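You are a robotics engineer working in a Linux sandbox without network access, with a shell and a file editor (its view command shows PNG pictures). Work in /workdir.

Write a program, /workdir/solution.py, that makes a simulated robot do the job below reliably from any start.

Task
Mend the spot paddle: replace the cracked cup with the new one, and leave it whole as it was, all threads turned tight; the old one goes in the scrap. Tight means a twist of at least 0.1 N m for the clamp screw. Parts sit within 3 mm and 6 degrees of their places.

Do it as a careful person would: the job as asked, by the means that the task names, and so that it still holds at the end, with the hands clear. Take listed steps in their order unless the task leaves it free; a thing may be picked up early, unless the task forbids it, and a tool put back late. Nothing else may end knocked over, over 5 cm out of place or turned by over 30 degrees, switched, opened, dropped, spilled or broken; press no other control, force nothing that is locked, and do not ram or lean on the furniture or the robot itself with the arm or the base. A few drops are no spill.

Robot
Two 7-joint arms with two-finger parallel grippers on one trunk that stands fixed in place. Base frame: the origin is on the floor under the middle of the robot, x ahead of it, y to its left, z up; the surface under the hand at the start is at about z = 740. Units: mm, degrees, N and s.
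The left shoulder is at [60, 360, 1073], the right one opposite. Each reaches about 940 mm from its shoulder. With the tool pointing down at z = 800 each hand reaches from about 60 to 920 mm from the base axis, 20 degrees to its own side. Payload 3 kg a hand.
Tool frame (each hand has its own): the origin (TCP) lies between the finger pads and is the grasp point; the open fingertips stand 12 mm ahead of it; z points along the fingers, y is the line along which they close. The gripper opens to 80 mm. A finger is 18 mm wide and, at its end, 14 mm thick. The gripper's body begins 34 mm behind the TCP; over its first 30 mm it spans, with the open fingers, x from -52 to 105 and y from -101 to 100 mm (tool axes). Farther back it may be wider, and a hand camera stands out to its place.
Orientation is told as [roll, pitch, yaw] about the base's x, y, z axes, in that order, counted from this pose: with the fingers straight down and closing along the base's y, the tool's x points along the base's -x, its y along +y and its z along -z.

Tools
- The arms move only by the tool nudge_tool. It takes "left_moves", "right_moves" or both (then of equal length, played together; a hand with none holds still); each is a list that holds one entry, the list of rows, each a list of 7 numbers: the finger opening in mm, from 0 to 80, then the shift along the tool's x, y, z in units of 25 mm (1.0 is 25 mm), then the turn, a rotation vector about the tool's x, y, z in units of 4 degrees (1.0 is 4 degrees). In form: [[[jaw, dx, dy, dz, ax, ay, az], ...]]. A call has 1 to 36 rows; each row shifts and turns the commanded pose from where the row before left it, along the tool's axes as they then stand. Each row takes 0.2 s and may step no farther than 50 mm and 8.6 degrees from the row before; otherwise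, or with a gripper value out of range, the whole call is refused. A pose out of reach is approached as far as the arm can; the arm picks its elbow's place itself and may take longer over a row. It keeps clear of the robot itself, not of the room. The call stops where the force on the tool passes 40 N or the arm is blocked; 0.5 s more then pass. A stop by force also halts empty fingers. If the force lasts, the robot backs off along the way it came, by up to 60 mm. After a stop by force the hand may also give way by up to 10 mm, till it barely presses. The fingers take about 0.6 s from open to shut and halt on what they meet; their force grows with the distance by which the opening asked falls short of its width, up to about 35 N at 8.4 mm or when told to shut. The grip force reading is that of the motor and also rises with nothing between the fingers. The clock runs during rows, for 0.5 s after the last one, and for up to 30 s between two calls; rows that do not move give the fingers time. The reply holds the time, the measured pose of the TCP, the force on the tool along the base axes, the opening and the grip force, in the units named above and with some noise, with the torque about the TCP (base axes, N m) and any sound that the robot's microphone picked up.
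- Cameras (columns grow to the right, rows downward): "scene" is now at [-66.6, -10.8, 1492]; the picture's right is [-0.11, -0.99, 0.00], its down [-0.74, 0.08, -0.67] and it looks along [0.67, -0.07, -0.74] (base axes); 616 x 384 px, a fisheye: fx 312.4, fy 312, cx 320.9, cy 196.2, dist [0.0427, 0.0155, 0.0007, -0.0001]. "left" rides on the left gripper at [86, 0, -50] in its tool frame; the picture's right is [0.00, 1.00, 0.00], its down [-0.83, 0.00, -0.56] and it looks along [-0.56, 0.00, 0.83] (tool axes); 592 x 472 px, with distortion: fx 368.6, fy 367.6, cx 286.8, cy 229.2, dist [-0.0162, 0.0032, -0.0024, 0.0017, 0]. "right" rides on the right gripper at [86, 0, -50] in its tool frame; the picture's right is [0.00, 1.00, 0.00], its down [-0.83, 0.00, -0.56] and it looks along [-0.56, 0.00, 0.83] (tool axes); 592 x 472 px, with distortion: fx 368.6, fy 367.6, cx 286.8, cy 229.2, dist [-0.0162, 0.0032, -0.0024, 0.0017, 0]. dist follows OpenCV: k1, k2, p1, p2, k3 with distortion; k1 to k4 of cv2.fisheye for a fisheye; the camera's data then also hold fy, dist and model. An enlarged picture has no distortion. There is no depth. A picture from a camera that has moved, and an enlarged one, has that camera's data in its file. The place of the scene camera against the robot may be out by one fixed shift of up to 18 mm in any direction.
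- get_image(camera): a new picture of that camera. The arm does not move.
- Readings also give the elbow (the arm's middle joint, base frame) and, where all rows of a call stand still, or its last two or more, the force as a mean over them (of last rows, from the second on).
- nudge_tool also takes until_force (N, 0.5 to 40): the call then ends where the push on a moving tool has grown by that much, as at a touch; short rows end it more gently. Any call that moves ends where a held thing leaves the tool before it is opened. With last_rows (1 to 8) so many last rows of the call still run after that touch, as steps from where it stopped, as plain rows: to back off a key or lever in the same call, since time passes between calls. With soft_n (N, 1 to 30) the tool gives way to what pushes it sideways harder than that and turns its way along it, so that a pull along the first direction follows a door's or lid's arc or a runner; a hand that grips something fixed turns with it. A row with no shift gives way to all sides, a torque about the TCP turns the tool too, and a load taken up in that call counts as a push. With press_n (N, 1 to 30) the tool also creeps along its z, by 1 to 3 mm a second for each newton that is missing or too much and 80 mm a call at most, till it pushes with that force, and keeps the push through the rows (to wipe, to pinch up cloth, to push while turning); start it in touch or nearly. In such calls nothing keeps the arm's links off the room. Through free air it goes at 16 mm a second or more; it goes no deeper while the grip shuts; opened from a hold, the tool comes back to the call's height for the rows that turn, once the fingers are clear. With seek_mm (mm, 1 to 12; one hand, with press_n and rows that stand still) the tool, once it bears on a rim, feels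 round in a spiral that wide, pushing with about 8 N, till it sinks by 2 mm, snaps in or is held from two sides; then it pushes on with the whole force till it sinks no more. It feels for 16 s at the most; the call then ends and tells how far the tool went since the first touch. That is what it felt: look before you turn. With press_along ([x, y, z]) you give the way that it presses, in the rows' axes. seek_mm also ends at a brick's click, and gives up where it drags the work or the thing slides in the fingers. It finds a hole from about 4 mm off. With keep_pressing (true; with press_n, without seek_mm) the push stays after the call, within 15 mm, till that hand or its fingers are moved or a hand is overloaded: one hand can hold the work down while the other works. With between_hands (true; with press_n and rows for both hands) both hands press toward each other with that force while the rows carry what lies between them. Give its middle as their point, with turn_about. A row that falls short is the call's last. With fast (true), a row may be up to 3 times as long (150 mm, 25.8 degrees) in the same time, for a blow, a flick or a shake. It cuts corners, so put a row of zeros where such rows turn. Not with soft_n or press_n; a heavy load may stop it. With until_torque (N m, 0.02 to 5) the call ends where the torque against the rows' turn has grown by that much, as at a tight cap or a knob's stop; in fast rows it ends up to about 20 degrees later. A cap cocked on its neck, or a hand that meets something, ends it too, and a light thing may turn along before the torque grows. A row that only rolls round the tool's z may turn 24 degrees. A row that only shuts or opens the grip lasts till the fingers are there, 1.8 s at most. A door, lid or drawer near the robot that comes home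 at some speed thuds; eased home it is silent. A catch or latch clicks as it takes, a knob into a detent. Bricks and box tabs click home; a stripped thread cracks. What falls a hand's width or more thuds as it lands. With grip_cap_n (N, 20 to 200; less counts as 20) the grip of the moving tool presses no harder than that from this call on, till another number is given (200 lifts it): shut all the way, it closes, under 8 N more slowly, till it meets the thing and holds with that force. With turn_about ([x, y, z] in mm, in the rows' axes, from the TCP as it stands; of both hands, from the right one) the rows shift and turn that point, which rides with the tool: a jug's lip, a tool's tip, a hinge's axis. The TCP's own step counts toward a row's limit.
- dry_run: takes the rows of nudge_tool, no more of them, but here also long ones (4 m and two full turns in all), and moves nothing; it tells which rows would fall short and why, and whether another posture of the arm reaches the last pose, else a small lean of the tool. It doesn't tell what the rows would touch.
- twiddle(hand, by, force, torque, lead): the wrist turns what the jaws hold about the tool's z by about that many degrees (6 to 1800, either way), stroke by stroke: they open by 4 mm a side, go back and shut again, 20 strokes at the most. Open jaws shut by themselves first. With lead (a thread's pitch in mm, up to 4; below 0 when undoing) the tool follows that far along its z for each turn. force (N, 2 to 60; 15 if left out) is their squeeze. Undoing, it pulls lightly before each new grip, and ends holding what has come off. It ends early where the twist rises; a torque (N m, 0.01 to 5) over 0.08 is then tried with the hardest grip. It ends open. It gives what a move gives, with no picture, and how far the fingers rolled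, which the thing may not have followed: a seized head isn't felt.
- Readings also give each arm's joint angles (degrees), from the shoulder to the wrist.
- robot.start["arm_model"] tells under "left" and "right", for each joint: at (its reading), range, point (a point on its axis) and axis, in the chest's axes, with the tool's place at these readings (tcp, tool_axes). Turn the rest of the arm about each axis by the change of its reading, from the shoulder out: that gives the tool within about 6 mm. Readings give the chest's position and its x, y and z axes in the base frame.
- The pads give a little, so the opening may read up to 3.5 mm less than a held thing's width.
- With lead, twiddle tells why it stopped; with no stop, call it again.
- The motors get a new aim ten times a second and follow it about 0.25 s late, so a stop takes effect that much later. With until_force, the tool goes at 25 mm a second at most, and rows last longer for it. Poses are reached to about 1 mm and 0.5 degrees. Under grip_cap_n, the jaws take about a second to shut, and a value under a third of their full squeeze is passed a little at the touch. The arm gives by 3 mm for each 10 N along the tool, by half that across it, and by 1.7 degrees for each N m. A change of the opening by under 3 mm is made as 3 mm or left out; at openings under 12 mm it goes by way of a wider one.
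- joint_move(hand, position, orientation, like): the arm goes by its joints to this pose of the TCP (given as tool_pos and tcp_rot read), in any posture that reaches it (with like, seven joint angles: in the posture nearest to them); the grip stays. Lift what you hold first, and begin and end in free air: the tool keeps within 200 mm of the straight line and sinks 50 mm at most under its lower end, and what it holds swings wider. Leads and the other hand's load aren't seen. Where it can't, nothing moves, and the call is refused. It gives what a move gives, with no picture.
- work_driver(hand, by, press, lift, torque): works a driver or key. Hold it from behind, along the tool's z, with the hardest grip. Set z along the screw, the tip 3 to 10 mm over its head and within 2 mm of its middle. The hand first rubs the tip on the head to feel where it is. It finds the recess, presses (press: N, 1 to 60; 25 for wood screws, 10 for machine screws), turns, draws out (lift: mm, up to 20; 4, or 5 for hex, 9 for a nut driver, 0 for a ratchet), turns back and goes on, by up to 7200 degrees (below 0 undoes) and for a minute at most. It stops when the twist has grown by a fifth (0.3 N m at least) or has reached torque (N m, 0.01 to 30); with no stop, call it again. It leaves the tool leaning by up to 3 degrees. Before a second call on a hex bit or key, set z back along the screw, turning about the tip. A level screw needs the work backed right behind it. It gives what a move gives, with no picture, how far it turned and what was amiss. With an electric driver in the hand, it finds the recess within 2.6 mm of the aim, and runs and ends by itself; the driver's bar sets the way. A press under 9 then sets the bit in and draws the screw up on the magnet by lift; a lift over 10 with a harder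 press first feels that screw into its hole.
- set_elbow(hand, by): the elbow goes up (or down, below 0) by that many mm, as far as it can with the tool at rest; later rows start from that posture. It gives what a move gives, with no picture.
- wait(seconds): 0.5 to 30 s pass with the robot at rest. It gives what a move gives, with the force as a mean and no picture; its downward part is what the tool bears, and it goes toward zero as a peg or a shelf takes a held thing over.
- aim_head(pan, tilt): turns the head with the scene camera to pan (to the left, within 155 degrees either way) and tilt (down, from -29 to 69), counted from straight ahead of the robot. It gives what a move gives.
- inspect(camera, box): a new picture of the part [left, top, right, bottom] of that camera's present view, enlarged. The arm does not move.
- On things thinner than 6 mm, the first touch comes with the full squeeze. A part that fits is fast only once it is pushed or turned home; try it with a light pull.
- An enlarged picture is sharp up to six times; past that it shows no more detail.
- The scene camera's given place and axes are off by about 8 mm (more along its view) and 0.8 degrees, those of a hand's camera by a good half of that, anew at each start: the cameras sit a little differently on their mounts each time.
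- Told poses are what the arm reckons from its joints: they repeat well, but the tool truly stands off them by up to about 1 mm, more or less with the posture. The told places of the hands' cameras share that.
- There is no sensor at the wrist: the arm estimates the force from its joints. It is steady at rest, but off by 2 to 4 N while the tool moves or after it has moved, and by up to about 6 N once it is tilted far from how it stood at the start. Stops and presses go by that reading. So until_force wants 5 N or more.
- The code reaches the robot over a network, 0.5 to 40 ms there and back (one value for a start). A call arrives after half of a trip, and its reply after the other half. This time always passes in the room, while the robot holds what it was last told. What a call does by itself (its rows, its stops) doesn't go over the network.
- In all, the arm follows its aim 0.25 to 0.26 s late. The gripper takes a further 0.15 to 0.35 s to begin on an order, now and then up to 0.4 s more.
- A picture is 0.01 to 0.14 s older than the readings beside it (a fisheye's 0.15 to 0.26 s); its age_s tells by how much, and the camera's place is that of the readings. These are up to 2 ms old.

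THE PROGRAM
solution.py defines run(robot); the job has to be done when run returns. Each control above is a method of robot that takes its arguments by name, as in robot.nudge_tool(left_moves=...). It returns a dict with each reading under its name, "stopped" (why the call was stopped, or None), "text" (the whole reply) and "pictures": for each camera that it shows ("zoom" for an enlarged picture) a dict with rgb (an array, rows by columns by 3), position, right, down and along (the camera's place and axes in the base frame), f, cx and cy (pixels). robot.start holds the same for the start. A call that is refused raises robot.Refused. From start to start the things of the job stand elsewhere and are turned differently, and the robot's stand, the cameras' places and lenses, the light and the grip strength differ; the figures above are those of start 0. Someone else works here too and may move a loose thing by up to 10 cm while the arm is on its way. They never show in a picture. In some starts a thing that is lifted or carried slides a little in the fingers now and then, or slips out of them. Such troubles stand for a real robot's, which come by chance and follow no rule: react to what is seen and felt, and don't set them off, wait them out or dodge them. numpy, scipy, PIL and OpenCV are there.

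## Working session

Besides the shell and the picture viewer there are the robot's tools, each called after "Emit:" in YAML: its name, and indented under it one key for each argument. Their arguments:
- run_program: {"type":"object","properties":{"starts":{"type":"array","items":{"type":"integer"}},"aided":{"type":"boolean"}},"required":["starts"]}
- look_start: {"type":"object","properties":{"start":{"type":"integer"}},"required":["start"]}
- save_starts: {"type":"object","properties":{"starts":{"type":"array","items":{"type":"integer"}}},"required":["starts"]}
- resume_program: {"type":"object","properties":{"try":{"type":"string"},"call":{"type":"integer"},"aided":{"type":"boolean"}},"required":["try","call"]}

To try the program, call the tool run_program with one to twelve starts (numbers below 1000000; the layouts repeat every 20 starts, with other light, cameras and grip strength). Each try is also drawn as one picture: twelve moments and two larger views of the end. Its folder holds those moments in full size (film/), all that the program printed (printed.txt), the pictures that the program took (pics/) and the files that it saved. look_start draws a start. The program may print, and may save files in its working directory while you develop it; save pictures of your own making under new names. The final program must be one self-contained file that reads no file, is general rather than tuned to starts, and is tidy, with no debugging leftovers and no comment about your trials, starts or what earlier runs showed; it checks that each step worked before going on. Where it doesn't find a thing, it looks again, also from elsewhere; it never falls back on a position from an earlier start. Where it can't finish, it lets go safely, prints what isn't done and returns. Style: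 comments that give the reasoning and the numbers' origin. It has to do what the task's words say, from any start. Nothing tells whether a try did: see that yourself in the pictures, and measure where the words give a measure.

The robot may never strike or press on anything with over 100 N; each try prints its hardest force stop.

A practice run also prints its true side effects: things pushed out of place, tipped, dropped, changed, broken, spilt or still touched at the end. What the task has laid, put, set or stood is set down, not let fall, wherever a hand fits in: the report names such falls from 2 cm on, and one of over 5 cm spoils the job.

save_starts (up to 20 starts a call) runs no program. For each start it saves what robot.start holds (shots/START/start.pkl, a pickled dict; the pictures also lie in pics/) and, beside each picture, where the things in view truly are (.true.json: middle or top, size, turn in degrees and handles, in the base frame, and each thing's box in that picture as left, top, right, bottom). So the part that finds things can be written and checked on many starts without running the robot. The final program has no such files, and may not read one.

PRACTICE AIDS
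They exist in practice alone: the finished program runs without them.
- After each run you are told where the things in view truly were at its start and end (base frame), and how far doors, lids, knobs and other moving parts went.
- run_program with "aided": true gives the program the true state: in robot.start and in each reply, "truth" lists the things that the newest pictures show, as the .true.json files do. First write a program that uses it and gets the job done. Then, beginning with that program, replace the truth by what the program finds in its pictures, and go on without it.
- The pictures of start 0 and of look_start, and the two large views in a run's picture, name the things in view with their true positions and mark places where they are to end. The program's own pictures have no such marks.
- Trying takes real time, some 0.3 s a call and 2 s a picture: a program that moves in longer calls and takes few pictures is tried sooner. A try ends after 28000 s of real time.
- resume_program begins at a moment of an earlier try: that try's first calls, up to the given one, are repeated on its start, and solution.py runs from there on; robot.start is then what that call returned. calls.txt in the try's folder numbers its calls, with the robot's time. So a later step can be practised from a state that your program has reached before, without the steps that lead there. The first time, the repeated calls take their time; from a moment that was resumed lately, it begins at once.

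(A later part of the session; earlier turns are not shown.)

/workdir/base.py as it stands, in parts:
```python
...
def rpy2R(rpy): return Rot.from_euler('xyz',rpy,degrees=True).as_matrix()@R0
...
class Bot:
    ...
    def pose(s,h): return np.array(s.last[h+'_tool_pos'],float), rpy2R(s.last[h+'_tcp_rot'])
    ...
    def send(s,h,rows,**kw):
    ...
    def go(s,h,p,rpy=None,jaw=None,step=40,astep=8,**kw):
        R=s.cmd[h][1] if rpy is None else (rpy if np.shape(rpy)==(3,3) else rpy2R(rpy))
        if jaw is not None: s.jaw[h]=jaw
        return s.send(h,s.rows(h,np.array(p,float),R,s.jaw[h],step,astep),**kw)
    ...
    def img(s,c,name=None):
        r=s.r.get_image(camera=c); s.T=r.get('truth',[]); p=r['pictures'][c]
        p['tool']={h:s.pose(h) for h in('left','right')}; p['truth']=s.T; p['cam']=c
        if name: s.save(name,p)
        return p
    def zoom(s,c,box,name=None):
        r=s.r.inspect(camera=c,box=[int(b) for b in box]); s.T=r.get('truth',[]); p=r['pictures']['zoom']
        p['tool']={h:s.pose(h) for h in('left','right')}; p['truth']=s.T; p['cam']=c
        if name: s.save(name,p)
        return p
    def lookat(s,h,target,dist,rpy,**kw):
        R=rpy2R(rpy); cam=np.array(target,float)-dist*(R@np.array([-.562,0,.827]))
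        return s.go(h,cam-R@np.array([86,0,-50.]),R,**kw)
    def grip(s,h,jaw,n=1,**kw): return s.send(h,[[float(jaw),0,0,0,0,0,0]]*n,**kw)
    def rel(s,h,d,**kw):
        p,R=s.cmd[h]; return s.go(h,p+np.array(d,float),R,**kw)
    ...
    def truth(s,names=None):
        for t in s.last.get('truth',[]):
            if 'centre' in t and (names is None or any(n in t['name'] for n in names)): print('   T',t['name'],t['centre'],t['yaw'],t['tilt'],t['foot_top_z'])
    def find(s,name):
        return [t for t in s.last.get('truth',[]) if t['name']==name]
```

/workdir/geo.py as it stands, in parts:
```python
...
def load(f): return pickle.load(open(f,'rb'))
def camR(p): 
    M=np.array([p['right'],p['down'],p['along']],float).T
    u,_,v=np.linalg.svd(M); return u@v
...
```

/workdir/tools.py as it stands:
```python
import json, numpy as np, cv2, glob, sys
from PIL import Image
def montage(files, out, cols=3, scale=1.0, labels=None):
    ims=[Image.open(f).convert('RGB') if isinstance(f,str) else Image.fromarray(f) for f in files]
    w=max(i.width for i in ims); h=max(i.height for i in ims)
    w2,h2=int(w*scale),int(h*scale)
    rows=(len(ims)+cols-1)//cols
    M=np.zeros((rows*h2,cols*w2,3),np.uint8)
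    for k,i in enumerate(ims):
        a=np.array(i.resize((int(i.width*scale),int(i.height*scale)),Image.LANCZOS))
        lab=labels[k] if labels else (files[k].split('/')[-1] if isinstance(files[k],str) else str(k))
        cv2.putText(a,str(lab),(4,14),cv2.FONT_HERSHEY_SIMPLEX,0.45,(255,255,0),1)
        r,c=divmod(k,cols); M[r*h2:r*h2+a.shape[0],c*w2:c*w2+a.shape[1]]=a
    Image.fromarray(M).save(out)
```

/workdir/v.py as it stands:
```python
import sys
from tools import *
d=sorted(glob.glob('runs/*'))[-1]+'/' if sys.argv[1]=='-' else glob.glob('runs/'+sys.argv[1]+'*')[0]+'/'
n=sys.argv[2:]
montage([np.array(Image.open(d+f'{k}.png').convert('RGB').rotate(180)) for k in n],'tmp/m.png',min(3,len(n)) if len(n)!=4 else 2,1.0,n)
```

Emit:
resume_program:
  try: "005_start0"
  call: 110
  aided: true

```text
start 0: the program ran to its end; ended at 198 s after 52 calls; force stops 0; side effects: spotp screw1 is still touched; picture: runs/007_start0/film.png
truly, at the start (base frame, mm): new cup middle [595.0, 250.0, 765.0], turned -90.0 degrees; clamp bar middle [455.0, 50.0, 801.0], turned -90.0 degrees; screw cover middle [455.0, 50.0, 813.0], turned -90.0 degrees; cracked cup middle [414.0, 50.0, 783.0], turned -90.0 degrees; scrap top [575.0, -90.0, 752.0], turned -90.0 degrees; red scrap tray middle [575.0, -90.0, 760.0], turned -90.0 degrees; cross screwdriver middle [435.0, -208.0, 763.0], turned 0.0 degrees; spot paddle leaflet middle [786.0, 60.0, 873.0], turned -86.0 degrees; spot paddle board middle [485.0, 50.0, 756.0], turned -90.0 degrees; paddle carrier middle [427.0, 50.0, 780.0], turned -90.0 degrees; grey sorting bin middle [950.0, -345.0, 767.0], turned -90.0 degrees
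truly, at the end (base frame, mm): new cup middle [595.0, 250.0, 765.0], turned -90.0 degrees; rubber pad strip middle [455.0, 50.0, 794.0], turned -90.0 degrees; clamp bar middle [455.0, 50.0, 801.0], turned -90.0 degrees; clamp screw middle [455.0, 86.0, 796.0], turned -90.0 degrees; clamp screw middle [455.0, 14.0, 838.0], turned -74.0 degrees; screw cover middle [483.0, 239.0, 762.0], turned -90.0 degrees; cracked cup middle [414.0, 50.0, 783.0], turned -90.0 degrees; paddle carrier middle [427.0, 50.0, 780.0], turned -90.0 degrees; spot paddle board middle [485.0, 50.0, 756.0], turned -90.0 degrees; red scrap tray middle [575.0, -90.0, 760.0], turned -90.0 degrees; cross screwdriver middle [435.0, -208.0, 763.0], turned 0.0 degrees; spot paddle leaflet middle [786.0, 60.0, 873.0], turned -86.0 degrees
[6, 94.0, [784.0, 811.0], 0, np.float64(820.3)]
[7, 174.0, [785.0, 812.0], 0, np.float64(820.5)]
[8, -106.0, [785.0, 812.0], 0, np.float64(820.8)]
[9, -26.0, [785.0, 812.0], 0, np.float64(821.0)]
[10, 54.0, [785.0, 812.0], 0, np.float64(821.2)]
[11, 134.0, [785.0, 812.0], 0, np.float64(821.4)]
[12, -145.0, [786.0, 813.0], 0, np.float64(821.6)]
[13, -66.0, [786.0, 813.0], 0, np.float64(821.9)]
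[14, 14.0, [786.0, 813.0], 0, np.float64(822.1), 'lift', np.float64(0.0), -5.8, [786.0, 813.0], None]
[15, 101.0, [786.0, 813.0], 0, np.float64(822.3), 'lift', np.float64(0.1), -5.4, [786.0, 813.0], None]
[16, -171.0, [787.0, 814.0], 0, np.float64(822.5), 'lift', np.float64(0.0), -5.9, [787.0, 814.0], None]
[17, -73.0, [787.0, 814.0], 0, np.float64(822.7), 'lift', np.float64(2.4), 0.7, [789.0, 816.0], None]
r 192.4 [454.8, 14.0, 836.8] [0.2, -0.1, 130.2] e [-0.2  0.   2.1] F [1.8, 0.1, -0.2] T [0.0, 0.18, -0.2] gap 8.9 35.0  
   T clamp screw [455.0, 13.0, 813.0] -74.0 0 [799.0, 826.0]
r 194.1 [454.6, 14.2, 861.9] [0.2, -0.1, 130.2] e [-0.4  0.2  2.2] F [0.8, 0.3, -2.3] T [-0.03, 0.08, -0.14] gap 8.9 35.1  
   T clamp screw [455.0, 86.0, 796.0] -90.0 0 [783.0, 810.0]
   T clamp screw [455.0, 14.0, 838.0] -74.0 0 [825.0, 852.0]
l 197.5 [438.0, 112.3, 897.6] [0.4, -45.2, -80.4] e [ 0.4 -0.4 -0.3] F [3.9, -1.0, 2.8] T [0.32, 0.02, -0.37] gap 40.3 0.0
```

```bash
cd /workdir; python3 v.py - a1 a1z a3
```

```text
(no output)
```

View /workdir/tmp/m.png

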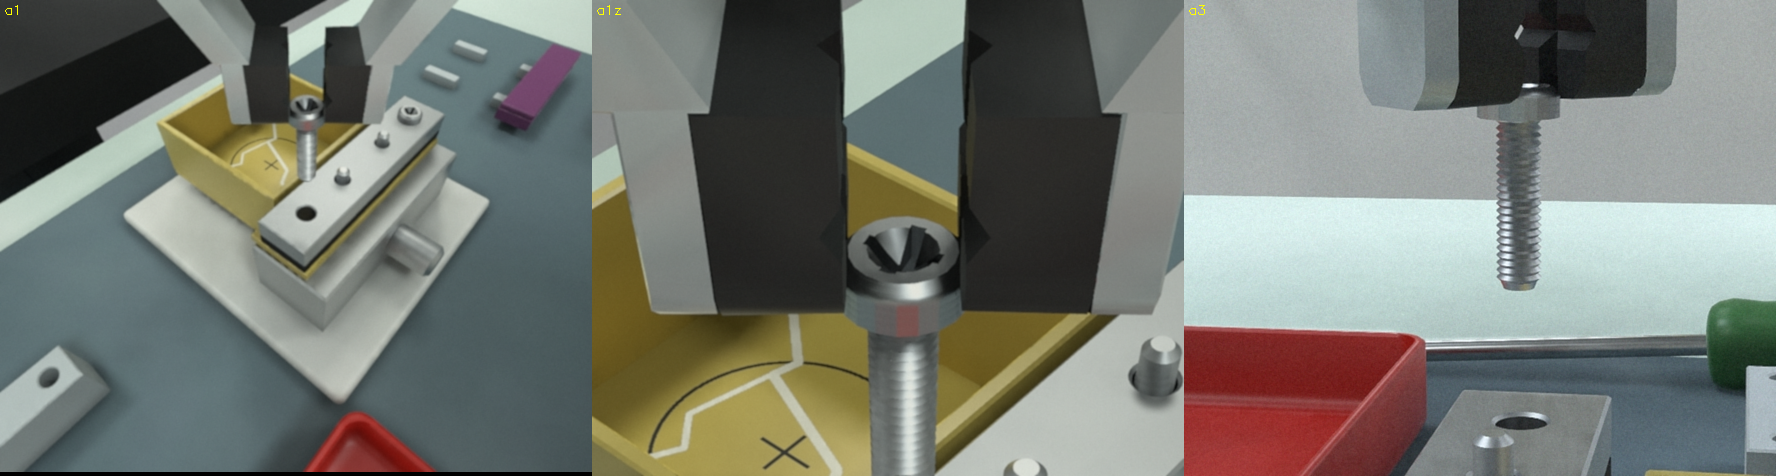

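```bash
cd /workdir; cat > fit0.py <<'EOF'
# offline measuring tool: edge fitting with free geometry
import numpy as np, cv2, pickle
from scipy.optimize import least_squares
from scipy.spatial.transform import Rotation as Rot
from scipy.ndimage import map_coordinates
from geo import load, camR
def corrected(p,c):
    R=camR(p); return np.asarray(p['position'],float)+R@c[:3], R@Rot.from_rotvec(np.radians(c[3:6])).as_matrix()
def proj(p,c,X):
    o,R=corrected(p,c); q=(X-o)@R
    x=q[...,0]/q[...,2]; y=q[...,1]/q[...,2]; d=p.get('dist')
    if d is not None and np.any(d):
        r2=x*x+y*y; k=1+d[0]*r2+d[1]*r2**2+d[4]*r2**3
        x,y=x*k+2*d[2]*x*y+d[3]*(r2+2*x*x), y*k+d[2]*(r2+2*y*y)+2*d[3]*x*y
    return np.stack([p['f']*x+p['cx'],p.get('fy',p['f'])*y+p['cy']],-1)
def seg(a,b,n=12):
    a,b=np.array(a,float),np.array(b,float); t=(np.arange(n)+.5)/n*.9+.05
    return a+t[:,None]*(b-a), np.tile((b-a)/np.linalg.norm(b-a),(n,1))
def rect(x0,x1,y0,y1,z,n=12): return cat([seg((x0,y0,z),(x1,y0,z),n),seg((x0,y1,z),(x1,y1,z),n),seg((x0,y0,z),(x0,y1,z),n),seg((x1,y0,z),(x1,y1,z),n)])
def circ(x,y,z,r,n=16):
    a=np.arange(n)*2*np.pi/n
    return np.stack([x+r*np.cos(a),y+r*np.sin(a),np.full(n,z)],1),np.stack([-np.sin(a),np.cos(a),0*a],1)
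def verts(x0,x1,y0,y1,z0,z1,n=6): return cat([seg((x,y,z0),(x,y,z1),n) for x in(x0,x1) for y in(y0,y1)])
def cat(L): return np.concatenate([l[0] for l in L]),np.concatenate([l[1] for l in L])
def visible(o,P,boxes):
    v=np.ones(len(P),bool); d=o-P
    for b in boxes:
        lo=np.array(b[0::2])+.15; hi=np.array(b[1::2])-.15
        with np.errstate(divide='ignore',invalid='ignore'):
            t0=(lo-P)/d; t1=(hi-P)/d
        a=np.minimum(t0,t1).max(1); e=np.maximum(t0,t1).min(1)
        v&=~((a<e)&(e>0)&(a<1))
    return v
def search(p,uv,nn,rng):
    if 'g' not in p: p['g']=cv2.GaussianBlur(np.sqrt(np.asarray(p['rgb'],np.float32)+10),(0,0),0.8)
    s=np.arange(-rng-1,rng+1.01,.5); tt=np.stack([-nn[:,1],nn[:,0]],1); prof=0
    for k in(-1.5,0,1.5):
        q=(uv[:,None]+k*tt[:,None]+s[None,:,None]*nn[:,None]).astype(np.float32)
        prof=prof+cv2.remap(p['g'],q[...,0],q[...,1],cv2.INTER_LINEAR,borderMode=cv2.BORDER_REPLICATE)/3
    g=np.linalg.norm(prof[:,2:]-prof[:,:-2],axis=2); s=s[1:-1]
    w=g*np.exp(-.5*(s/rng)**2); i=np.clip(w.argmax(1),1,len(s)-2); r=np.arange(len(i))
    a,b,c=g[r,i-1],g[r,i],g[r,i+1]
    off=np.clip(.5*(a-c)/np.minimum(a-2*b+c,-1e-6),-1,1)
    return s[i]+off*.5,b
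def fit(pics,model,par,free,ranges=(6,4,2,1.2,.8),camfree=True,cams=None,minc=.12,prior=None):
    """model(par,pic)->(P,T,boxes); ranges in mm"""
    cams=cams if cams is not None else {}
    keys=sorted({p.get('cam','right') for p in pics})
    for k in keys: cams.setdefault(k,np.zeros(6))
    par=dict(par); p0=dict(par)
    for rg in ranges:
        obs=[]
        for p in pics:
            c=cams[p.get('cam','right')]; P,T,B=model(par,p); o,R=corrected(p,c)
            uv=proj(p,c,P); t=proj(p,c,P+.2*T)-uv; L=np.linalg.norm(t,axis=1); t/=L[:,None]+1e-9
            H,W=p['rgb'].shape[:2]; sc=p['f']/np.median((P-o)@R[:,2])
            ok=visible(o,P,B)&(uv[:,0]>4)&(uv[:,1]>4)&(uv[:,0]<W-5)&(uv[:,1]<H-5)&((P-o)@R[:,2]>10)
            idx=np.nonzero(ok)[0]
            if len(idx)==0: continue
            nn=np.stack([-t[idx,1],t[idx,0]],1)
            d,g=search(p,uv[idx],nn,max(1.5,rg*sc)); k=g>minc
            obs.append((p,idx[k],(uv[idx]+d[:,None]*nn)[k],nn[k],sc)); p['obs']=obs[-1][1:]; p['vis']=idx
        def unpack(x):
            q=dict(par); q.update(zip(free,x[:len(free)])); cs=dict(cams)
            if camfree:
                for j,k in enumerate(keys): cs[k]=x[len(free)+6*j:len(free)+6*j+6]
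            return q,cs
        def res(x):
            q,cs=unpack(x); out=[]
            for p,idx,uv,nn,sc in obs:
                out.append(((proj(p,cs[p.get('cam','right')],model(q,p)[0][idx])-uv)*nn).sum(1)/sc)
            out.append(np.array([(q[k]-p0[k])*.03 for k in free]))
            if camfree:
                for k in keys: out.append(cs[k]*np.array([.02]*3+[.2]*3))
            return np.concatenate(out)
        x0=np.concatenate([[par[k] for k in free]]+([cams[k] for k in keys] if camfree else []))
        r=least_squares(res,x0,loss='cauchy',f_scale=max(.15,rg/4),max_nfev=15)
        par,cams=unpack(r.x)
    print('n',len(r.fun),'med',np.median(np.abs(r.fun)).round(3),{k:round(float(par[k]),2) for k in free},{k:v.round(2).tolist() for k,v in cams.items()})
    return par,cams
def draw(p,model,par,cams):
    im=np.array(p['rgb']).copy(); c=cams[p.get('cam','right')]; P,T,B=model(par,p); o,R=corrected(p,c)
    for u in proj(p,c,P[visible(o,P,B)]):
        if np.all(np.abs(u)<2000): cv2.circle(im,(int(u[0]*16),int(u[1]*16)),12,(255,0,0),-1,cv2.LINE_AA,4)
    return im[::-1,::-1].copy()
EOF
cat > m1.py <<'EOF'
from fit0 import *
from tools import montage
pics=[load(f'runs/003_start0/{n}.pkl') for n in 'p1 p2 p3 p4 p1z p2z p3z p4z'.split()]
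def model(g,p):
    x,y=455,50
    L=[rect(x-g['bw'],x+g['bw'],y-g['bl'],y+g['bl'],g['bz']),
       rect(x+g['px0'],x+g['px1'],y-g['py'],y+g['py'],g['pz'],20),
       rect(x+g['kx0'],x+g['kx1'],y-g['ky'],y+g['ky'],g['kz']),
       rect(x+g['cx0'],x+g['cx1'],y-g['cy'],y+g['cy'],800),
       rect(x+g['cx0']+g['cw'],x+g['cx1']-g['cw'],y-g['cy']+g['cw'],y+g['cy']-g['cw'],800)]
    B=[(x-g['bw'],x+g['bw'],y-g['bl'],y+g['bl'],792,g['bz']),(x+g['kx0'],x+g['kx1'],y-g['ky'],y+g['ky'],756,g['kz']),(x+g['cx0'],x+g['cx1'],y-g['cy'],y+g['cy'],766,800),(x-18,x+11,y-50,y+50,789,792)]
    return (*cat(L),B)
par=dict(bw=11,bl=50,bz=806,px0=-103,px1=47,py=70,pz=756,kx0=-16,kx1=22,ky=52,kz=789,cx0=-93,cx1=-18,cy=36,cw=3)
par,cams=fit(pics,model,par,[],ranges=(6,4))
par,cams=fit(pics,model,par,[k for k in par if k!='bz'],ranges=(3,2,1.2,.8),cams=cams)
montage([draw(p,model,par,cams) for p in pics[2:]],'tmp/m.png',3)
pics=[load(f'runs/002_start0/{n}.pkl') for n in 'p4 p4z p5 p2 p1'.split()]
def model2(g,p):
    x,y=g['x'],g['y']
    L=[rect(x-g['w'],x+g['w'],y-g['l'],y+g['l'],g['z']),circ(x,y+g['h'],g['z'],g['r']),circ(x,y-g['h'],g['z'],g['r'])]
    return (*cat(L),[])
par2,_=fit(pics,model2,dict(x=414,y=-106,w=9,l=32,h=22.5,r=3.4,z=773),'x y w l h r z'.split(),ranges=(3,2,1.2,.8),camfree=False,cams=cams)
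EOF
python3 m1.py
```

```text
n 1376 med 0.737 {} {'right': [-0.19, -1.8, -0.63, -0.35, 0.11, 0.12]}
n 1335 med 0.21 {'bw': 12.4, 'bl': 50.34, 'px0': -102.61, 'px1': 48.74, 'py': 70.54, 'pz': 753.75, 'kx0': -16.04, 'kx1': 23.58, 'ky': 50.39, 'kz': 791.87, 'cx0': -92.09, 'cx1': -15.61, 'cy': 36.28, 'cw': 2.9} {'right': [0.32, 2.01, -0.4, 0.41, -0.07, 0.01]}
n 384 med 0.125 {'x': 415.96, 'y': -107.65, 'w': 8.68, 'l': 31.2, 'h': 22.58, 'r': 3.32, 'z': 773.43} {'right': [0.32, 2.01, -0.4, 0.41, -0.07, 0.01]}
```

View /workdir/tmp/m.png

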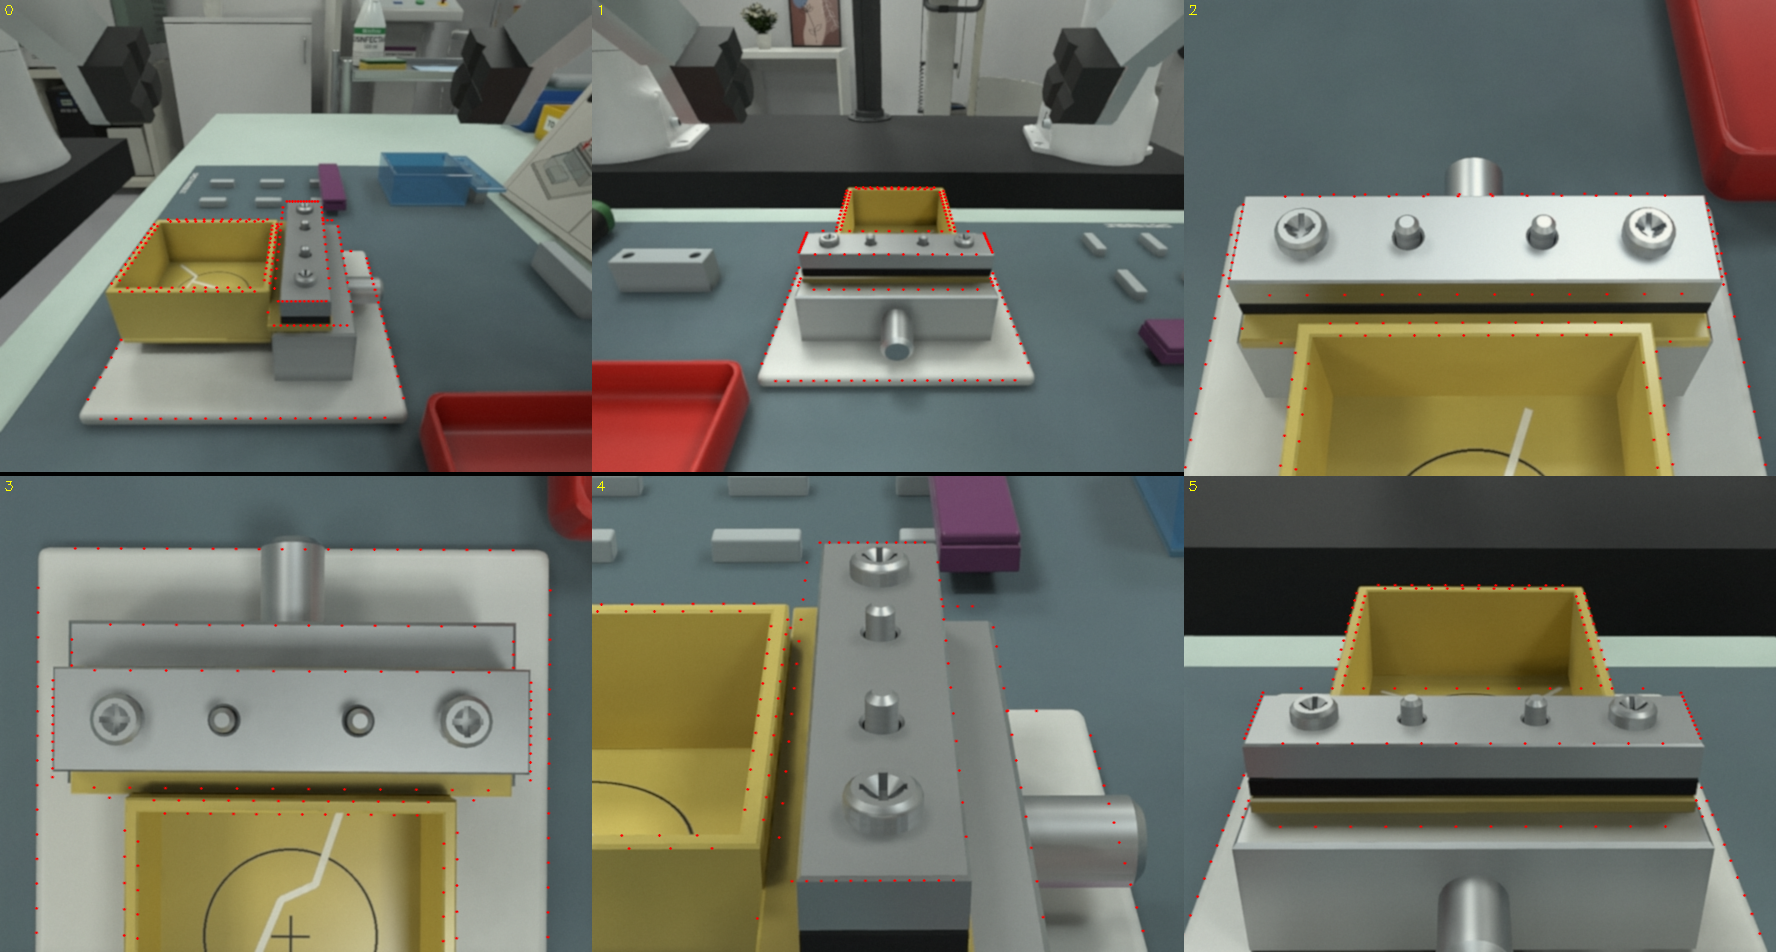

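```bash
cd /workdir; python3 - <<'EOF'
import re
s=open('m1.py').read()
s=s.replace("x,y=455,50","x,y=g['x'],g['y']").replace("par=dict(bw=11,","par=dict(x=456,y=50,bw=11,").replace("par,cams=fit(pics,model,par,[],ranges=(6,4))","par,cams=fit(pics,model,par,['x','y'],ranges=(4,3,2))").replace("ranges=(3,2,1.2,.8),cams=cams)\nmontage","ranges=(2,1.5,1.2,.8),cams=cams)\nmontage").replace("pz=756","pz=754")
open('m1.py','w').write(s)
EOF
python3 m1.py; tail -3 runs/007_start0/calls.txt
cat > ex.py <<'EOF'
def run(robot):
    b=Bot(robot)
    h='right'; x=455
    def sc(y): return min(b.find('clamp screw'),key=lambda t:abs(t['centre'][1]-y))
    b.go('left',[450,400,1056],[0,0,0])
    def park(y):
        b.go(h,[415,y,862],[0,0,90]); b.go(h,[415,y,815],[0,0,90],step=15); b.img(h,'s%d'%abs(y)); b.zoom(h,[220,280,360,420],'sz%d'%abs(y))
        b.go(h,[415,y,785],[0,0,90],step=2,until_force=5); b.truth(['clamp screw'])
        b.grip(h,20); b.truth(['clamp screw']); b.rel(h,[0,0,80]); b.img(h); b.truth(['clamp screw'])
    park(-130)
    b.go(h,[x,86,850],[0,0,50],jaw=18); b.img(h); b.go(h,[x,86,818.6],[0,0,50],step=5)
    b.quiet=True
    stroke=[[0,0,0,0,0,0,0]]+[[0,0,0,-0.055/25,0,0,-5]]*4+[[18,0,0,0,0,0,0]]+[[18,0,0,0.055/25,0,0,5]]*4
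    for i in range(6):
        b.send(h,stroke*3); print(sc(86)['yaw'],sc(86)['foot_top_z'],b.last['time'])
    b.quiet=False
    b.send(h,stroke[:5]); print(sc(86)['yaw'],sc(86)['foot_top_z'],b.last['time'])
    b.rel(h,[0,0,2]); b.rel(h,[0,0,40],step=4,until_force=8); b.truth(['clamp screw'])
    park(-85)
    b.lookat(h,[415,-107,780],160,[0,0,0]); b.img(h,'st1'); b.zoom(h,[170,130,400,330],'st1z')
    b.go(h,[450,-400,1000],[0,0,0])
    h='left'
    b.go(h,[x,50,880],[0,0,-90],jaw=34); b.img(h,'b0'); b.go(h,[x,50,813],[0,0,-90],step=8)
    b.grip(h,0); b.img(h,'b1'); b.go(h,[x,50,850],step=3,until_force=8); b.img(h,'b2'); b.truth(['bar','strip'])
    b.go(h,[x-28,239,850]); b.go(h,[x-28,239,780],step=15); b.go(h,[x-28,239,765],step=2,until_force=5); b.grip(h,34); b.rel(h,[0,0,100]); b.img(h,'b3'); b.truth(['bar','strip'])
    b.lookat(h,[455,50,797],170,[0,0,-90]); b.img(h,'c0'); b.zoom(h,[170,100,400,360],'c0z')
    b.go(h,[x,50-46,880],[0,0,-90],jaw=32); b.go(h,[x,50-46,804.6],[0,0,-90],step=6,until_force=6); b.img(h,'c1')
    b.grip(h,0); b.img(h,'c2'); b.go(h,[x,4,840],step=3,until_force=8); b.img(h,'c3'); b.truth(['bar','strip','cup'])
EOF
cat base.py ex.py > solution.py
```

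```text
n 1373 med 0.321 {'x': 456.75, 'y': 50.17} {'right': [0.76, 1.75, 0.95, 0.33, -0.16, -0.03]}
n 1381 med 0.187 {'x': 456.51, 'y': 50.17, 'bw': 10.98, 'bl': 49.9, 'px0': -103.86, 'px1': 47.0, 'py': 70.2, 'pz': 753.86, 'kx0': -16.3, 'kx1': 22.52, 'ky': 51.7, 'kz': 788.4, 'cx0': -93.05, 'cx1': -17.02, 'cy': 36.08, 'cw': 2.87} {'right': [0.6, 2.25, 0.56, 0.47, -0.13, 0.03]}
n 384 med 0.135 {'x': 416.21, 'y': -107.52, 'w': 8.72, 'l': 31.17, 'h': 22.52, 'r': 3.27, 'z': 773.11} {'right': [0.6, 2.25, 0.56, 0.47, -0.13, 0.03]}
160 194.4 s inspect
161 197.5 s nudge_tool
162 197.6 s inspect
```

Emit:
resume_program:
  try: "007_start0"
  call: 162
  aided: true

```text
start 0: the program ran to its end; ended at 321 s after 56 calls; force stops 0; side effects: spotp strip is still touched; picture: runs/008_start0/film.png
truly, at the start (base frame, mm): new cup middle [595.0, 250.0, 765.0], turned -90.0 degrees; clamp bar middle [455.0, 50.0, 801.0], turned -90.0 degrees; screw cover middle [455.0, 50.0, 813.0], turned -90.0 degrees; cracked cup middle [414.0, 50.0, 783.0], turned -90.0 degrees; scrap top [575.0, -90.0, 752.0], turned -90.0 degrees; red scrap tray middle [575.0, -90.0, 760.0], turned -90.0 degrees; cross screwdriver middle [435.0, -208.0, 763.0], turned 0.0 degrees; spot paddle leaflet middle [786.0, 60.0, 873.0], turned -86.0 degrees; spot paddle board middle [485.0, 50.0, 756.0], turned -90.0 degrees; paddle carrier middle [427.0, 50.0, 780.0], turned -90.0 degrees; grey sorting bin middle [950.0, -345.0, 767.0], turned -90.0 degrees
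truly, at the end (base frame, mm): new cup middle [594.0, 250.0, 765.0], turned -90.0 degrees; rubber pad strip middle [454.0, 50.0, 828.0], turned -90.0 degrees; clamp bar middle [426.0, 239.0, 760.0], turned -90.0 degrees; screw cover middle [483.0, 238.0, 762.0], turned -90.0 degrees; cracked cup middle [414.0, 50.0, 783.0], turned -90.0 degrees; scrap top [575.0, -90.0, 752.0], turned -90.0 degrees; paddle carrier middle [427.0, 50.0, 780.0], turned -90.0 degrees; spot paddle board middle [485.0, 50.0, 756.0], turned -90.0 degrees; red scrap tray middle [575.0, -90.0, 760.0], turned -90.0 degrees; cross screwdriver middle [435.0, -208.0, 763.0], turned 0.0 degrees; spot paddle leaflet middle [786.0, 60.0, 873.0], turned -86.0 degrees
9] [0.0, -0.1, -0.2] e [ 0.1 -0.9 -0.4] F [0.9, -0.2, -1.7] T [-0.06, 0.25, -0.08] gap 19.6 0.1  
r 291.6 [449.3, -400.7, 1000.2] [0.0, -0.1, 0.0] e [-0.7 -0.7  0.2] F [1.9, 0.8, -1.6] T [-0.16, 0.3, 0.0] gap 19.6 0.0  
l 294.6 [454.0, 51.2, 878.0] [0.1, 0.6, -90.2] e [-1.   1.2 -2. ] F [0.4, -1.0, -0.9] T [0.21, 0.02, 0.08] gap 34.4 0.0  
l 297.1 [454.2, 52.1, 812.4] [0.0, 0.5, -90.0] e [-0.8  2.1 -0.6] F [-0.1, -0.3, 1.1] T [0.11, -0.11, 0.02] gap 34.4 0.2  
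l 298.2 [454.6, 52.2, 812.8] [0.0, 0.4, -89.9] e [-0.4  2.2 -0.2] F [0.72, 0.0, 2.36] T [0.03, -0.02, -0.04] gap 20.9 35.2  
l 301.6 [454.3, 52.1, 848.1] [0.0, 0.5, -90.0] e [-0.7  2.1 -1.9] F [-0.6, 0.2, -0.3] T [0.22, -0.08, 0.06] gap 20.9 35.1  
   T rubber pad strip [454.0, 49.0, 794.0] -90.0 0 [792.0, 797.0]
   T clamp bar [454.0, 50.0, 837.0] -90.0 0 [832.0, 841.0]
l 303.3 [425.9, 240.5, 849.9] [0.0, 0.5, -90.0] e [-1.1  1.5 -0.1] F [-0.3, -1.6, -1.1] T [0.25, -0.39, -0.23] gap 20.9 35.0  
l 304.9 [425.9, 240.9, 780.1] [0.1, 0.5, -89.9] e [-1.1  1.9  0.1] F [1.0, 0.8, -0.2] T [-0.27, -0.03, -0.14] gap 20.9 35.1  
l 306.7 [426.5, 241.1, 771.6] [0.0, 0.5, -90.0] e [0. 0. 0.] F [-0.6, -0.3, 1.0] T [0.06, -0.22, 0.09] gap 20.9 34.7 stopped in row 6 (left hand): the force on the tool changed  
l 307.8 [426.5, 241.1, 771.6] [0.0, 0.5, -90.0] e [0. 0. 0.] F [-0.5, -0.45, 0.87] T [0.08, -0.24, 0.1] gap 33.8 0.1  
l 308.9 [426.3, 241.8, 871.6] [-0.2, 0.4, -89.9] e [-0.2  0.7 -0. ] F [-0.6, -0.2, -0.7] T [0.16, -0.19, -0.13] gap 33.8 0.1  
   T rubber pad strip [454.0, 49.0, 794.0] -90.0 0 [792.0, 797.0]
   T clamp bar [426.0, 239.0, 760.0] -90.0 0 [756.0, 765.0]
l 310.7 [455.1, 60.1, 888.0] [-0.4, 0.3, -89.8] e [0.1 0.6 0.4] F [0.8, -0.6, -1.0] T [0.17, 0.01, 0.03] gap 33.8 0.0  
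l 312.5 [455.2, 4.4, 880.0] [-0.3, 0.1, -89.9] e [0.2 0.4 0. ] F [-0.7, 0.2, -1.1] T [-0.04, -0.1, 0.03] gap 31.0 0.1  
l 316.0 [454.6, 4.5, 804.8] [-0.3, 0.1, -89.9] e [-0.4  0.5  0.2] F [1.2, -1.3, -0.4] T [0.0, -0.12, 0.01] gap 31.0 0.1  
l 317.4 [454.6, 4.5, 804.9] [-0.3, 0.1, -89.9] e [-0.4  0.5  0.3] F [1.31, -1.1, -0.39] T [0.0, -0.12, 0.01] gap 21.3 35.0  
l 320.5 [454.7, 4.4, 838.9] [-0.4, 0.1, -89.9] e [-0.3  0.4 -1.1] F [1.2, -1.0, -0.8] T [-0.01, 0.05, -0.01] gap 21.3 35.2  
   T new cup [594.0, 250.0, 765.0] -90.0 0 [748.0, 782.0]
   T rubber pad strip [454.0, 50.0, 828.0] -90.0 1 [825.0, 831.0]
   T clamp bar [426.0, 239.0, 760.0] -90.0 0 [756.0, 765.0]
   T cracked cup [414.0, 50.0, 783.0] -90.0 0 [766.0, 800.0]
```

```bash
cd /workdir; cut -c1-190 $(ls -d runs/* | tail -1)/printed.txt | head -44; python3 v.py - sz130 st1z b2 c0z c2 c3
```

```text
l 200.7 [449.7, 401.1, 1057.2] [0.4, 0.2, 0.2] e [-0.3  1.1  1.2] F [1.1, -0.4, 0.6] T [0.1, -0.1, 0.13] gap 40.3 0.1  
r 202.5 [414.2, -130.5, 861.9] [-0.3, 0.1, 89.9] e [-0.8 -0.5 -0.1] F [0.1, -0.1, -0.1] T [-0.03, -0.02, 0.02] gap 8.9 35.0  
r 203.9 [415.3, -129.8, 815.3] [-0.4, 0.1, 90.0] e [0.3 0.2 0.3] F [-0.7, -0.8, 0.2] T [0.1, -0.14, 0.0] gap 8.9 34.9  
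r 208.1 [415.1, -129.8, 787.1] [-0.3, 0.1, 90.0] e [0. 0. 0.] F [0.3, 0.4, -0.2] T [-0.09, 0.2, 0.09] gap 8.9 34.9 stopped in row 15 (right hand): the force on the tool change 
   T clamp screw [415.0, -130.0, 763.0] -114.0 0 [750.0, 777.0]
r 209.0 [415.1, -129.8, 787.1] [-0.3, 0.1, 90.0] e [0. 0. 0.] F [0.37, 0.49, -0.18] T [-0.1, 0.2, 0.09] gap 19.9 0.0  
   T clamp screw [415.0, -130.0, 763.0] -114.0 0 [750.0, 777.0]
r 209.9 [415.2, -130.4, 866.9] [-0.3, 0.0, 89.9] e [ 0.1 -0.6 -0.2] F [-0.5, -0.6, -1.4] T [0.14, -0.08, 0.01] gap 19.9 0.0  
   T clamp screw [415.0, -130.0, 763.0] -114.0 0 [750.0, 777.0]
r 211.7 [455.7, 85.7, 849.8] [-0.2, 0.1, 49.7] e [ 0.7 -0.3 -0.2] F [-1.2, -0.2, -0.2] T [-0.04, -0.04, -0.03] gap 16.9 0.1  
r 213.7 [454.8, 85.4, 818.8] [-0.1, -0.1, 50.0] e [-0.2 -0.6  0.2] F [0.5, 0.0, 0.5] T [0.08, 0.2, -0.05] gap 16.9 0.0  
133.0 [783.0, 810.0] 223.3
13.0 [784.0, 811.0] 233.1
-107.0 [785.0, 812.0] 242.2
133.0 [785.0, 812.0] 251.7
14.0 [786.0, 813.0] 261.1
-108.0 [787.0, 814.0] 270.6
r 272.6 [455.3, 85.8, 818.9] [0.0, -0.1, 130.0] e [ 0.3 -0.2  0.1] F [-0.3, 0.9, -0.3] T [-0.07, -0.05, -0.14] gap 9.7 35.2  
-28.0 [787.0, 814.0] 272.6
r 273.4 [455.0, 86.0, 821.1] [0.0, 0.0, 129.9] e [ 0.  -0.   0.3] F [0.4, 0.1, -1.2] T [0.07, -0.02, -0.2] gap 9.7 35.2  
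r 275.9 [455.0, 86.2, 860.5] [0.0, -0.1, 129.9] e [ 0.   0.2 -0.3] F [0.3, 1.2, -0.6] T [-0.21, 0.1, -0.14] gap 9.7 35.1  
   T clamp screw [455.0, 86.0, 842.0] -28.0 0 [829.0, 856.0]
   T clamp screw [415.0, -130.0, 763.0] -114.0 0 [750.0, 777.0]
r 277.6 [415.4, -85.6, 862.5] [0.1, 0.0, 89.8] e [ 0.4 -0.6  0.5] F [0.5, 1.0, -0.9] T [-0.2, 0.05, 0.02] gap 9.7 35.2  
r 279.0 [415.1, -85.7, 815.5] [0.1, 0.0, 89.9] e [ 0.1 -0.7  0.5] F [0.6, 0.0, -0.2] T [-0.02, 0.03, -0.08] gap 9.7 35.1  
r 283.1 [414.7, -85.6, 785.0] [0.1, 0.0, 89.9] e [-0.3 -0.6 -0. ] F [-1.1, -1.7, 2.2] T [-0.02, 0.09, -0.07] gap 9.7 35.1  
   T clamp screw [415.0, -86.0, 767.0] -68.0 0 [753.0, 780.0]
   T clamp screw [415.0, -130.0, 763.0] -114.0 0 [750.0, 777.0]
r 284.2 [414.6, -85.6, 785.0] [0.1, 0.0, 89.9] e [-0.4 -0.6 -0. ] F [-0.35, -0.45, 0.31] T [-0.13, 0.07, -0.11] gap 19.6 0.0  
   T clamp screw [415.0, -86.0, 763.0] -68.0 0 [750.0, 777.0]
   T clamp screw [415.0, -130.0, 763.0] -114.0 0 [750.0, 777.0]
r 285.2 [415.7, -86.2, 864.2] [0.1, 0.0, 89.8] e [ 0.7 -1.2 -0.8] F [0.6, 1.6, -1.2] T [-0.07, 0.08, -0.08] gap 19.6 0.1  
   T clamp screw [415.0, -86.0, 763.0] -68.0 0 [750.0, 777.0]
   T clamp screw [415.0, -130.0, 763.0] -114.0 0 [750.0, 777.0]
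r 288.2 [411.2, -107.9, 861.9] [0.0, -0.1, -0.2] e [ 0.1 -0.9 -0.4] F [0.9, -0.2, -1.7] T [-0.06, 0.25, -0.08] gap 19.6 0.1  
r 291.6 [449.3, -400.7, 1000.2] [0.0, -0.1, 0.0] e [-0.7 -0.7  0.2] F [1.9, 0.8, -1.6] T [-0.16, 0.3, 0.0] gap 19.6 0.0  
l 294.6 [454.0, 51.2, 878.0] [0.1, 0.6, -90.2] e [-1.   1.2 -2. ] F [0.4, -1.0, -0.9] T [0.21, 0.02, 0.08] gap 34.4 0.0  
l 297.1 [454.2, 52.1, 812.4] [0.0, 0.5, -90.0] e [-0.8  2.1 -0.6] F [-0.1, -0.3, 1.1] T [0.11, -0.11, 0.02] gap 34.4 0.2  
l 298.2 [454.6, 52.2, 812.8] [0.0, 0.4, -89.9] e [-0.4  2.2 -0.2] F [0.72, 0.0, 2.36] T [0.03, -0.02, -0.04] gap 20.9 35.2  
l 301.6 [454.3, 52.1, 848.1] [0.0, 0.5, -90.0] e [-0.7  2.1 -1.9] F [-0.6, 0.2, -0.3] T [0.22, -0.08, 0.06] gap 20.9 35.1  
   T rubber pad strip [454.0, 49.0, 794.0] -90.0 0 [792.0, 797.0]
   T clamp bar [454.0, 50.0, 837.0] -90.0 0 [832.0, 841.0]
l 303.3 [425.9, 240.5, 849.9] [0.0, 0.5, -90.0] e [-1.1  1.5 -0.1] F [-0.3, -1.6, -1.1] T [0.25, -0.39, -0.23] gap 20.9 35.0  
l 304.9 [425.9, 240.9, 780.1] [0.1, 0.5, -89.9] e [-1.1  1.9  0.1] F [1.0, 0.8, -0.2] T [-0.27, -0.03, -0.14] gap 20.9 35.1  
```

View /workdir/tmp/m.png

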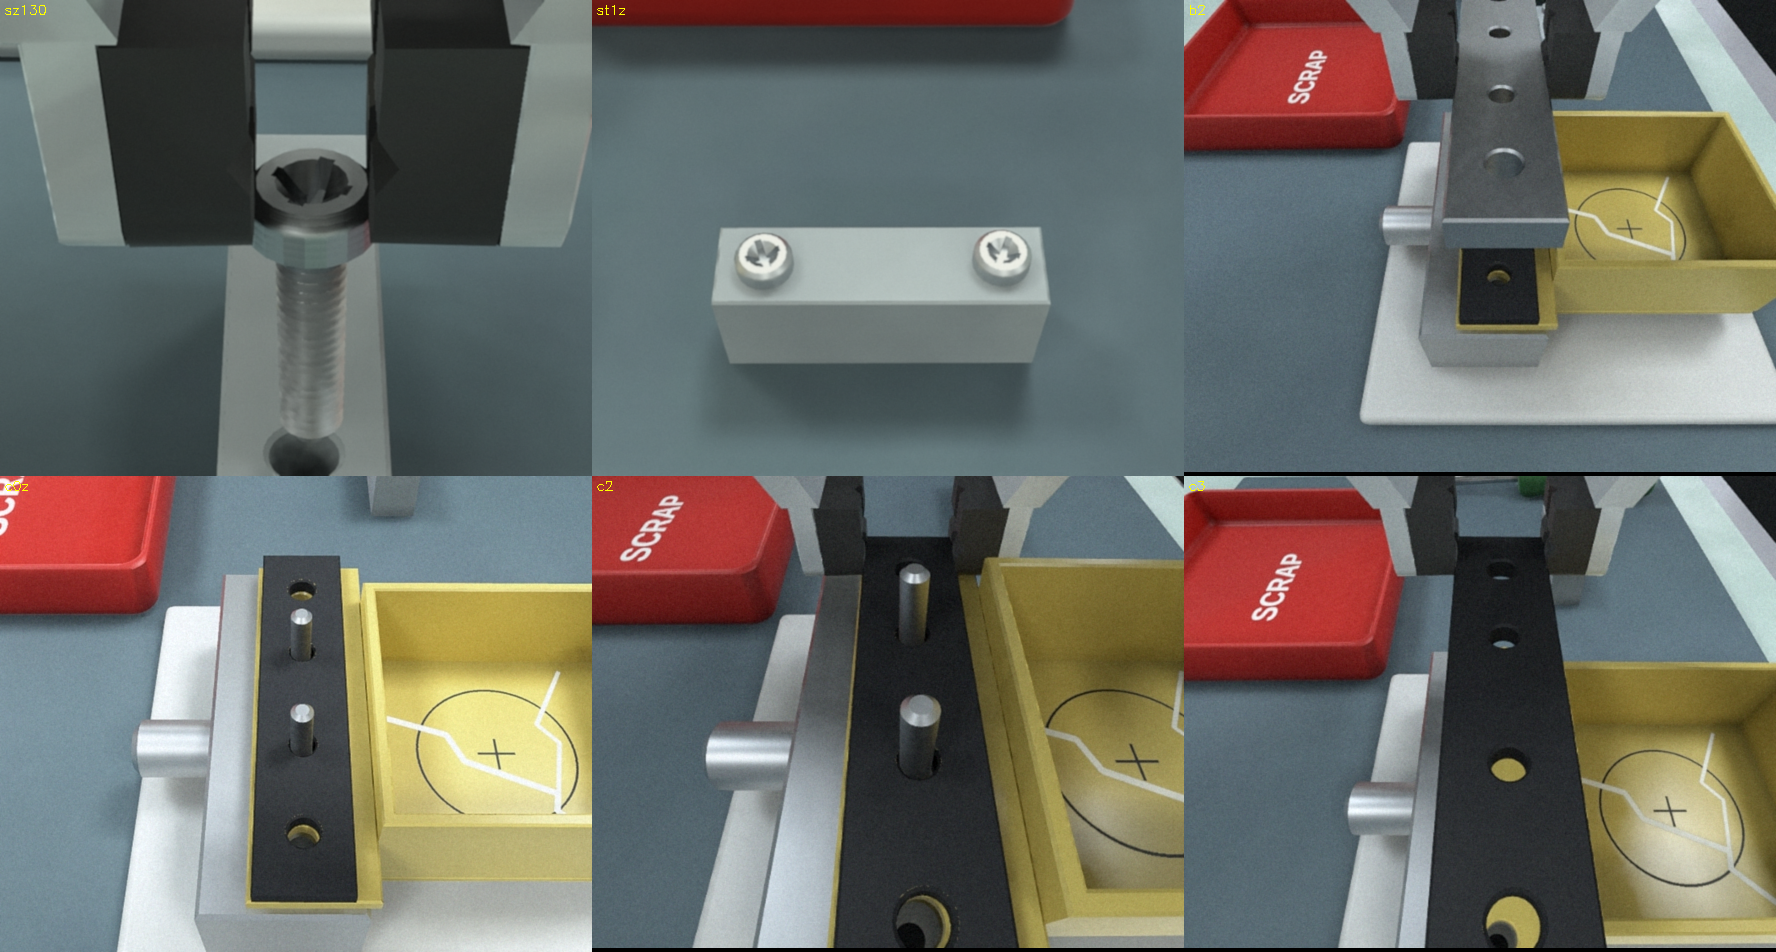

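```bash
cd /workdir; tail -1 runs/008_start0/calls.txt; cat >> base.py <<'EOF'
    def to(s,h,p,rpy=None,**kw):
        # re-sync from the measured pose, then move, then correct once
        R=s.cmd[h][1] if rpy is None else rpy2R(rpy)
        s.cmd[h]=s.pose(h); s.go(h,p,R,**kw); s.cmd[h]=s.pose(h)
    def down(s,h,p,rpy,**kw):
        s.cmd[h]=s.pose(h); return s.go(h,p,rpy,**kw)
    def shots(s,h,target,views,name,box=(150,110,420,350)):
        q=s.quiet; s.quiet=True
        for i,(d,rpy) in enumerate(views):
            s.cmd[h]=s.pose(h); s.lookat(h,target,d,rpy); s.grip(h,s.jaw[h],2); s.img(h,f'{name}{i}'); s.zoom(h,box,f'{name}{i}z')
        s.quiet=q
EOF
cat > ex.py <<'EOF'
def run(robot):
    b=Bot(robot)
    h='left'; x=455
    b.to(h,[x-86,239-46,850],[0,0,-90]); b.down(h,[x-86,239-46,780],[0,0,-90],step=15); b.down(h,[x-86,239-46,765],[0,0,-90],step=2,until_force=5); b.grip(h,34); b.rel(h,[0,0,100]); b.img(h,'b3'); b.truth(['bar','strip'])
    b.grip(h,80)
    b.shots(h,[426,239,760],[(230,[0,0,-90]),(230,[0,20,0]),(230,[0,0,-180])],'rest',(120,80,450,380))
    b.shots(h,[595,250,770],[(190,[0,0,0]),(190,[0,25,0]),(190,[0,0,-90]),(190,[0,25,-60])],'new')
    b.to(h,[450,400,1056],[0,0,0])
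    h='right'
    b.shots(h,[430,50,790],[(200,[0,0,0]),(200,[0,0,90]),(200,[0,0,180])],'old')
    b.to(h,[400,50,860],[0,0,180],jaw=80); b.down(h,[400,50,830],[0,0,180],step=8); b.img(h,'o0'); b.down(h,[400,50,795],[0,0,180],step=5,until_force=6); b.grip(h,0); b.img(h,'o1')
    b.go(h,[400,50,835],step=3,until_force=8); b.img(h,'o2'); b.truth(['cracked'])
    b.to(h,[560,-90,835],[0,0,180]); b.down(h,[560,-90,795],[0,0,180],step=10); b.down(h,[560,-90,775],[0,0,180],step=2,until_force=5); b.grip(h,80); b.rel(h,[0,0,100]); b.img(h,'o3'); b.truth(['cracked'])
    b.shots(h,[440,50,790],[(200,[0,0,180]),(200,[0,30,180]),(200,[0,0,90]),(200,[0,0,0]),(200,[0,30,0])],'bare')
    b.to(h,[450,-400,1000],[0,0,0])
    h='left'
    b.to(h,[450,300,950],[0,0,-90]); b.to(h,[580,250,860],[0,0,-180]); b.down(h,[580,250,820],[0,0,-180],step=8); b.img(h,'n0'); b.down(h,[580,250,777],[0,0,-180],step=5,until_force=6); b.grip(h,0); b.img(h,'n1')
    b.rel(h,[0,0,60],step=10); b.img(h,'n2'); b.truth(['new'])
    b.to(h,[400,50,840],[0,0,-180]); b.down(h,[400,50,824],[0,0,-180],step=4); b.img(h,'n3'); b.zoom(h,[120,120,460,340],'n3z'); b.truth(['new'])
    b.down(h,[400,50,790],[0,0,-180],step=2,until_force=6); b.img(h,'n4'); b.truth(['new'])
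EOF
cat base.py ex.py > solution.py
```

```text
218 320.6 s get_image
```

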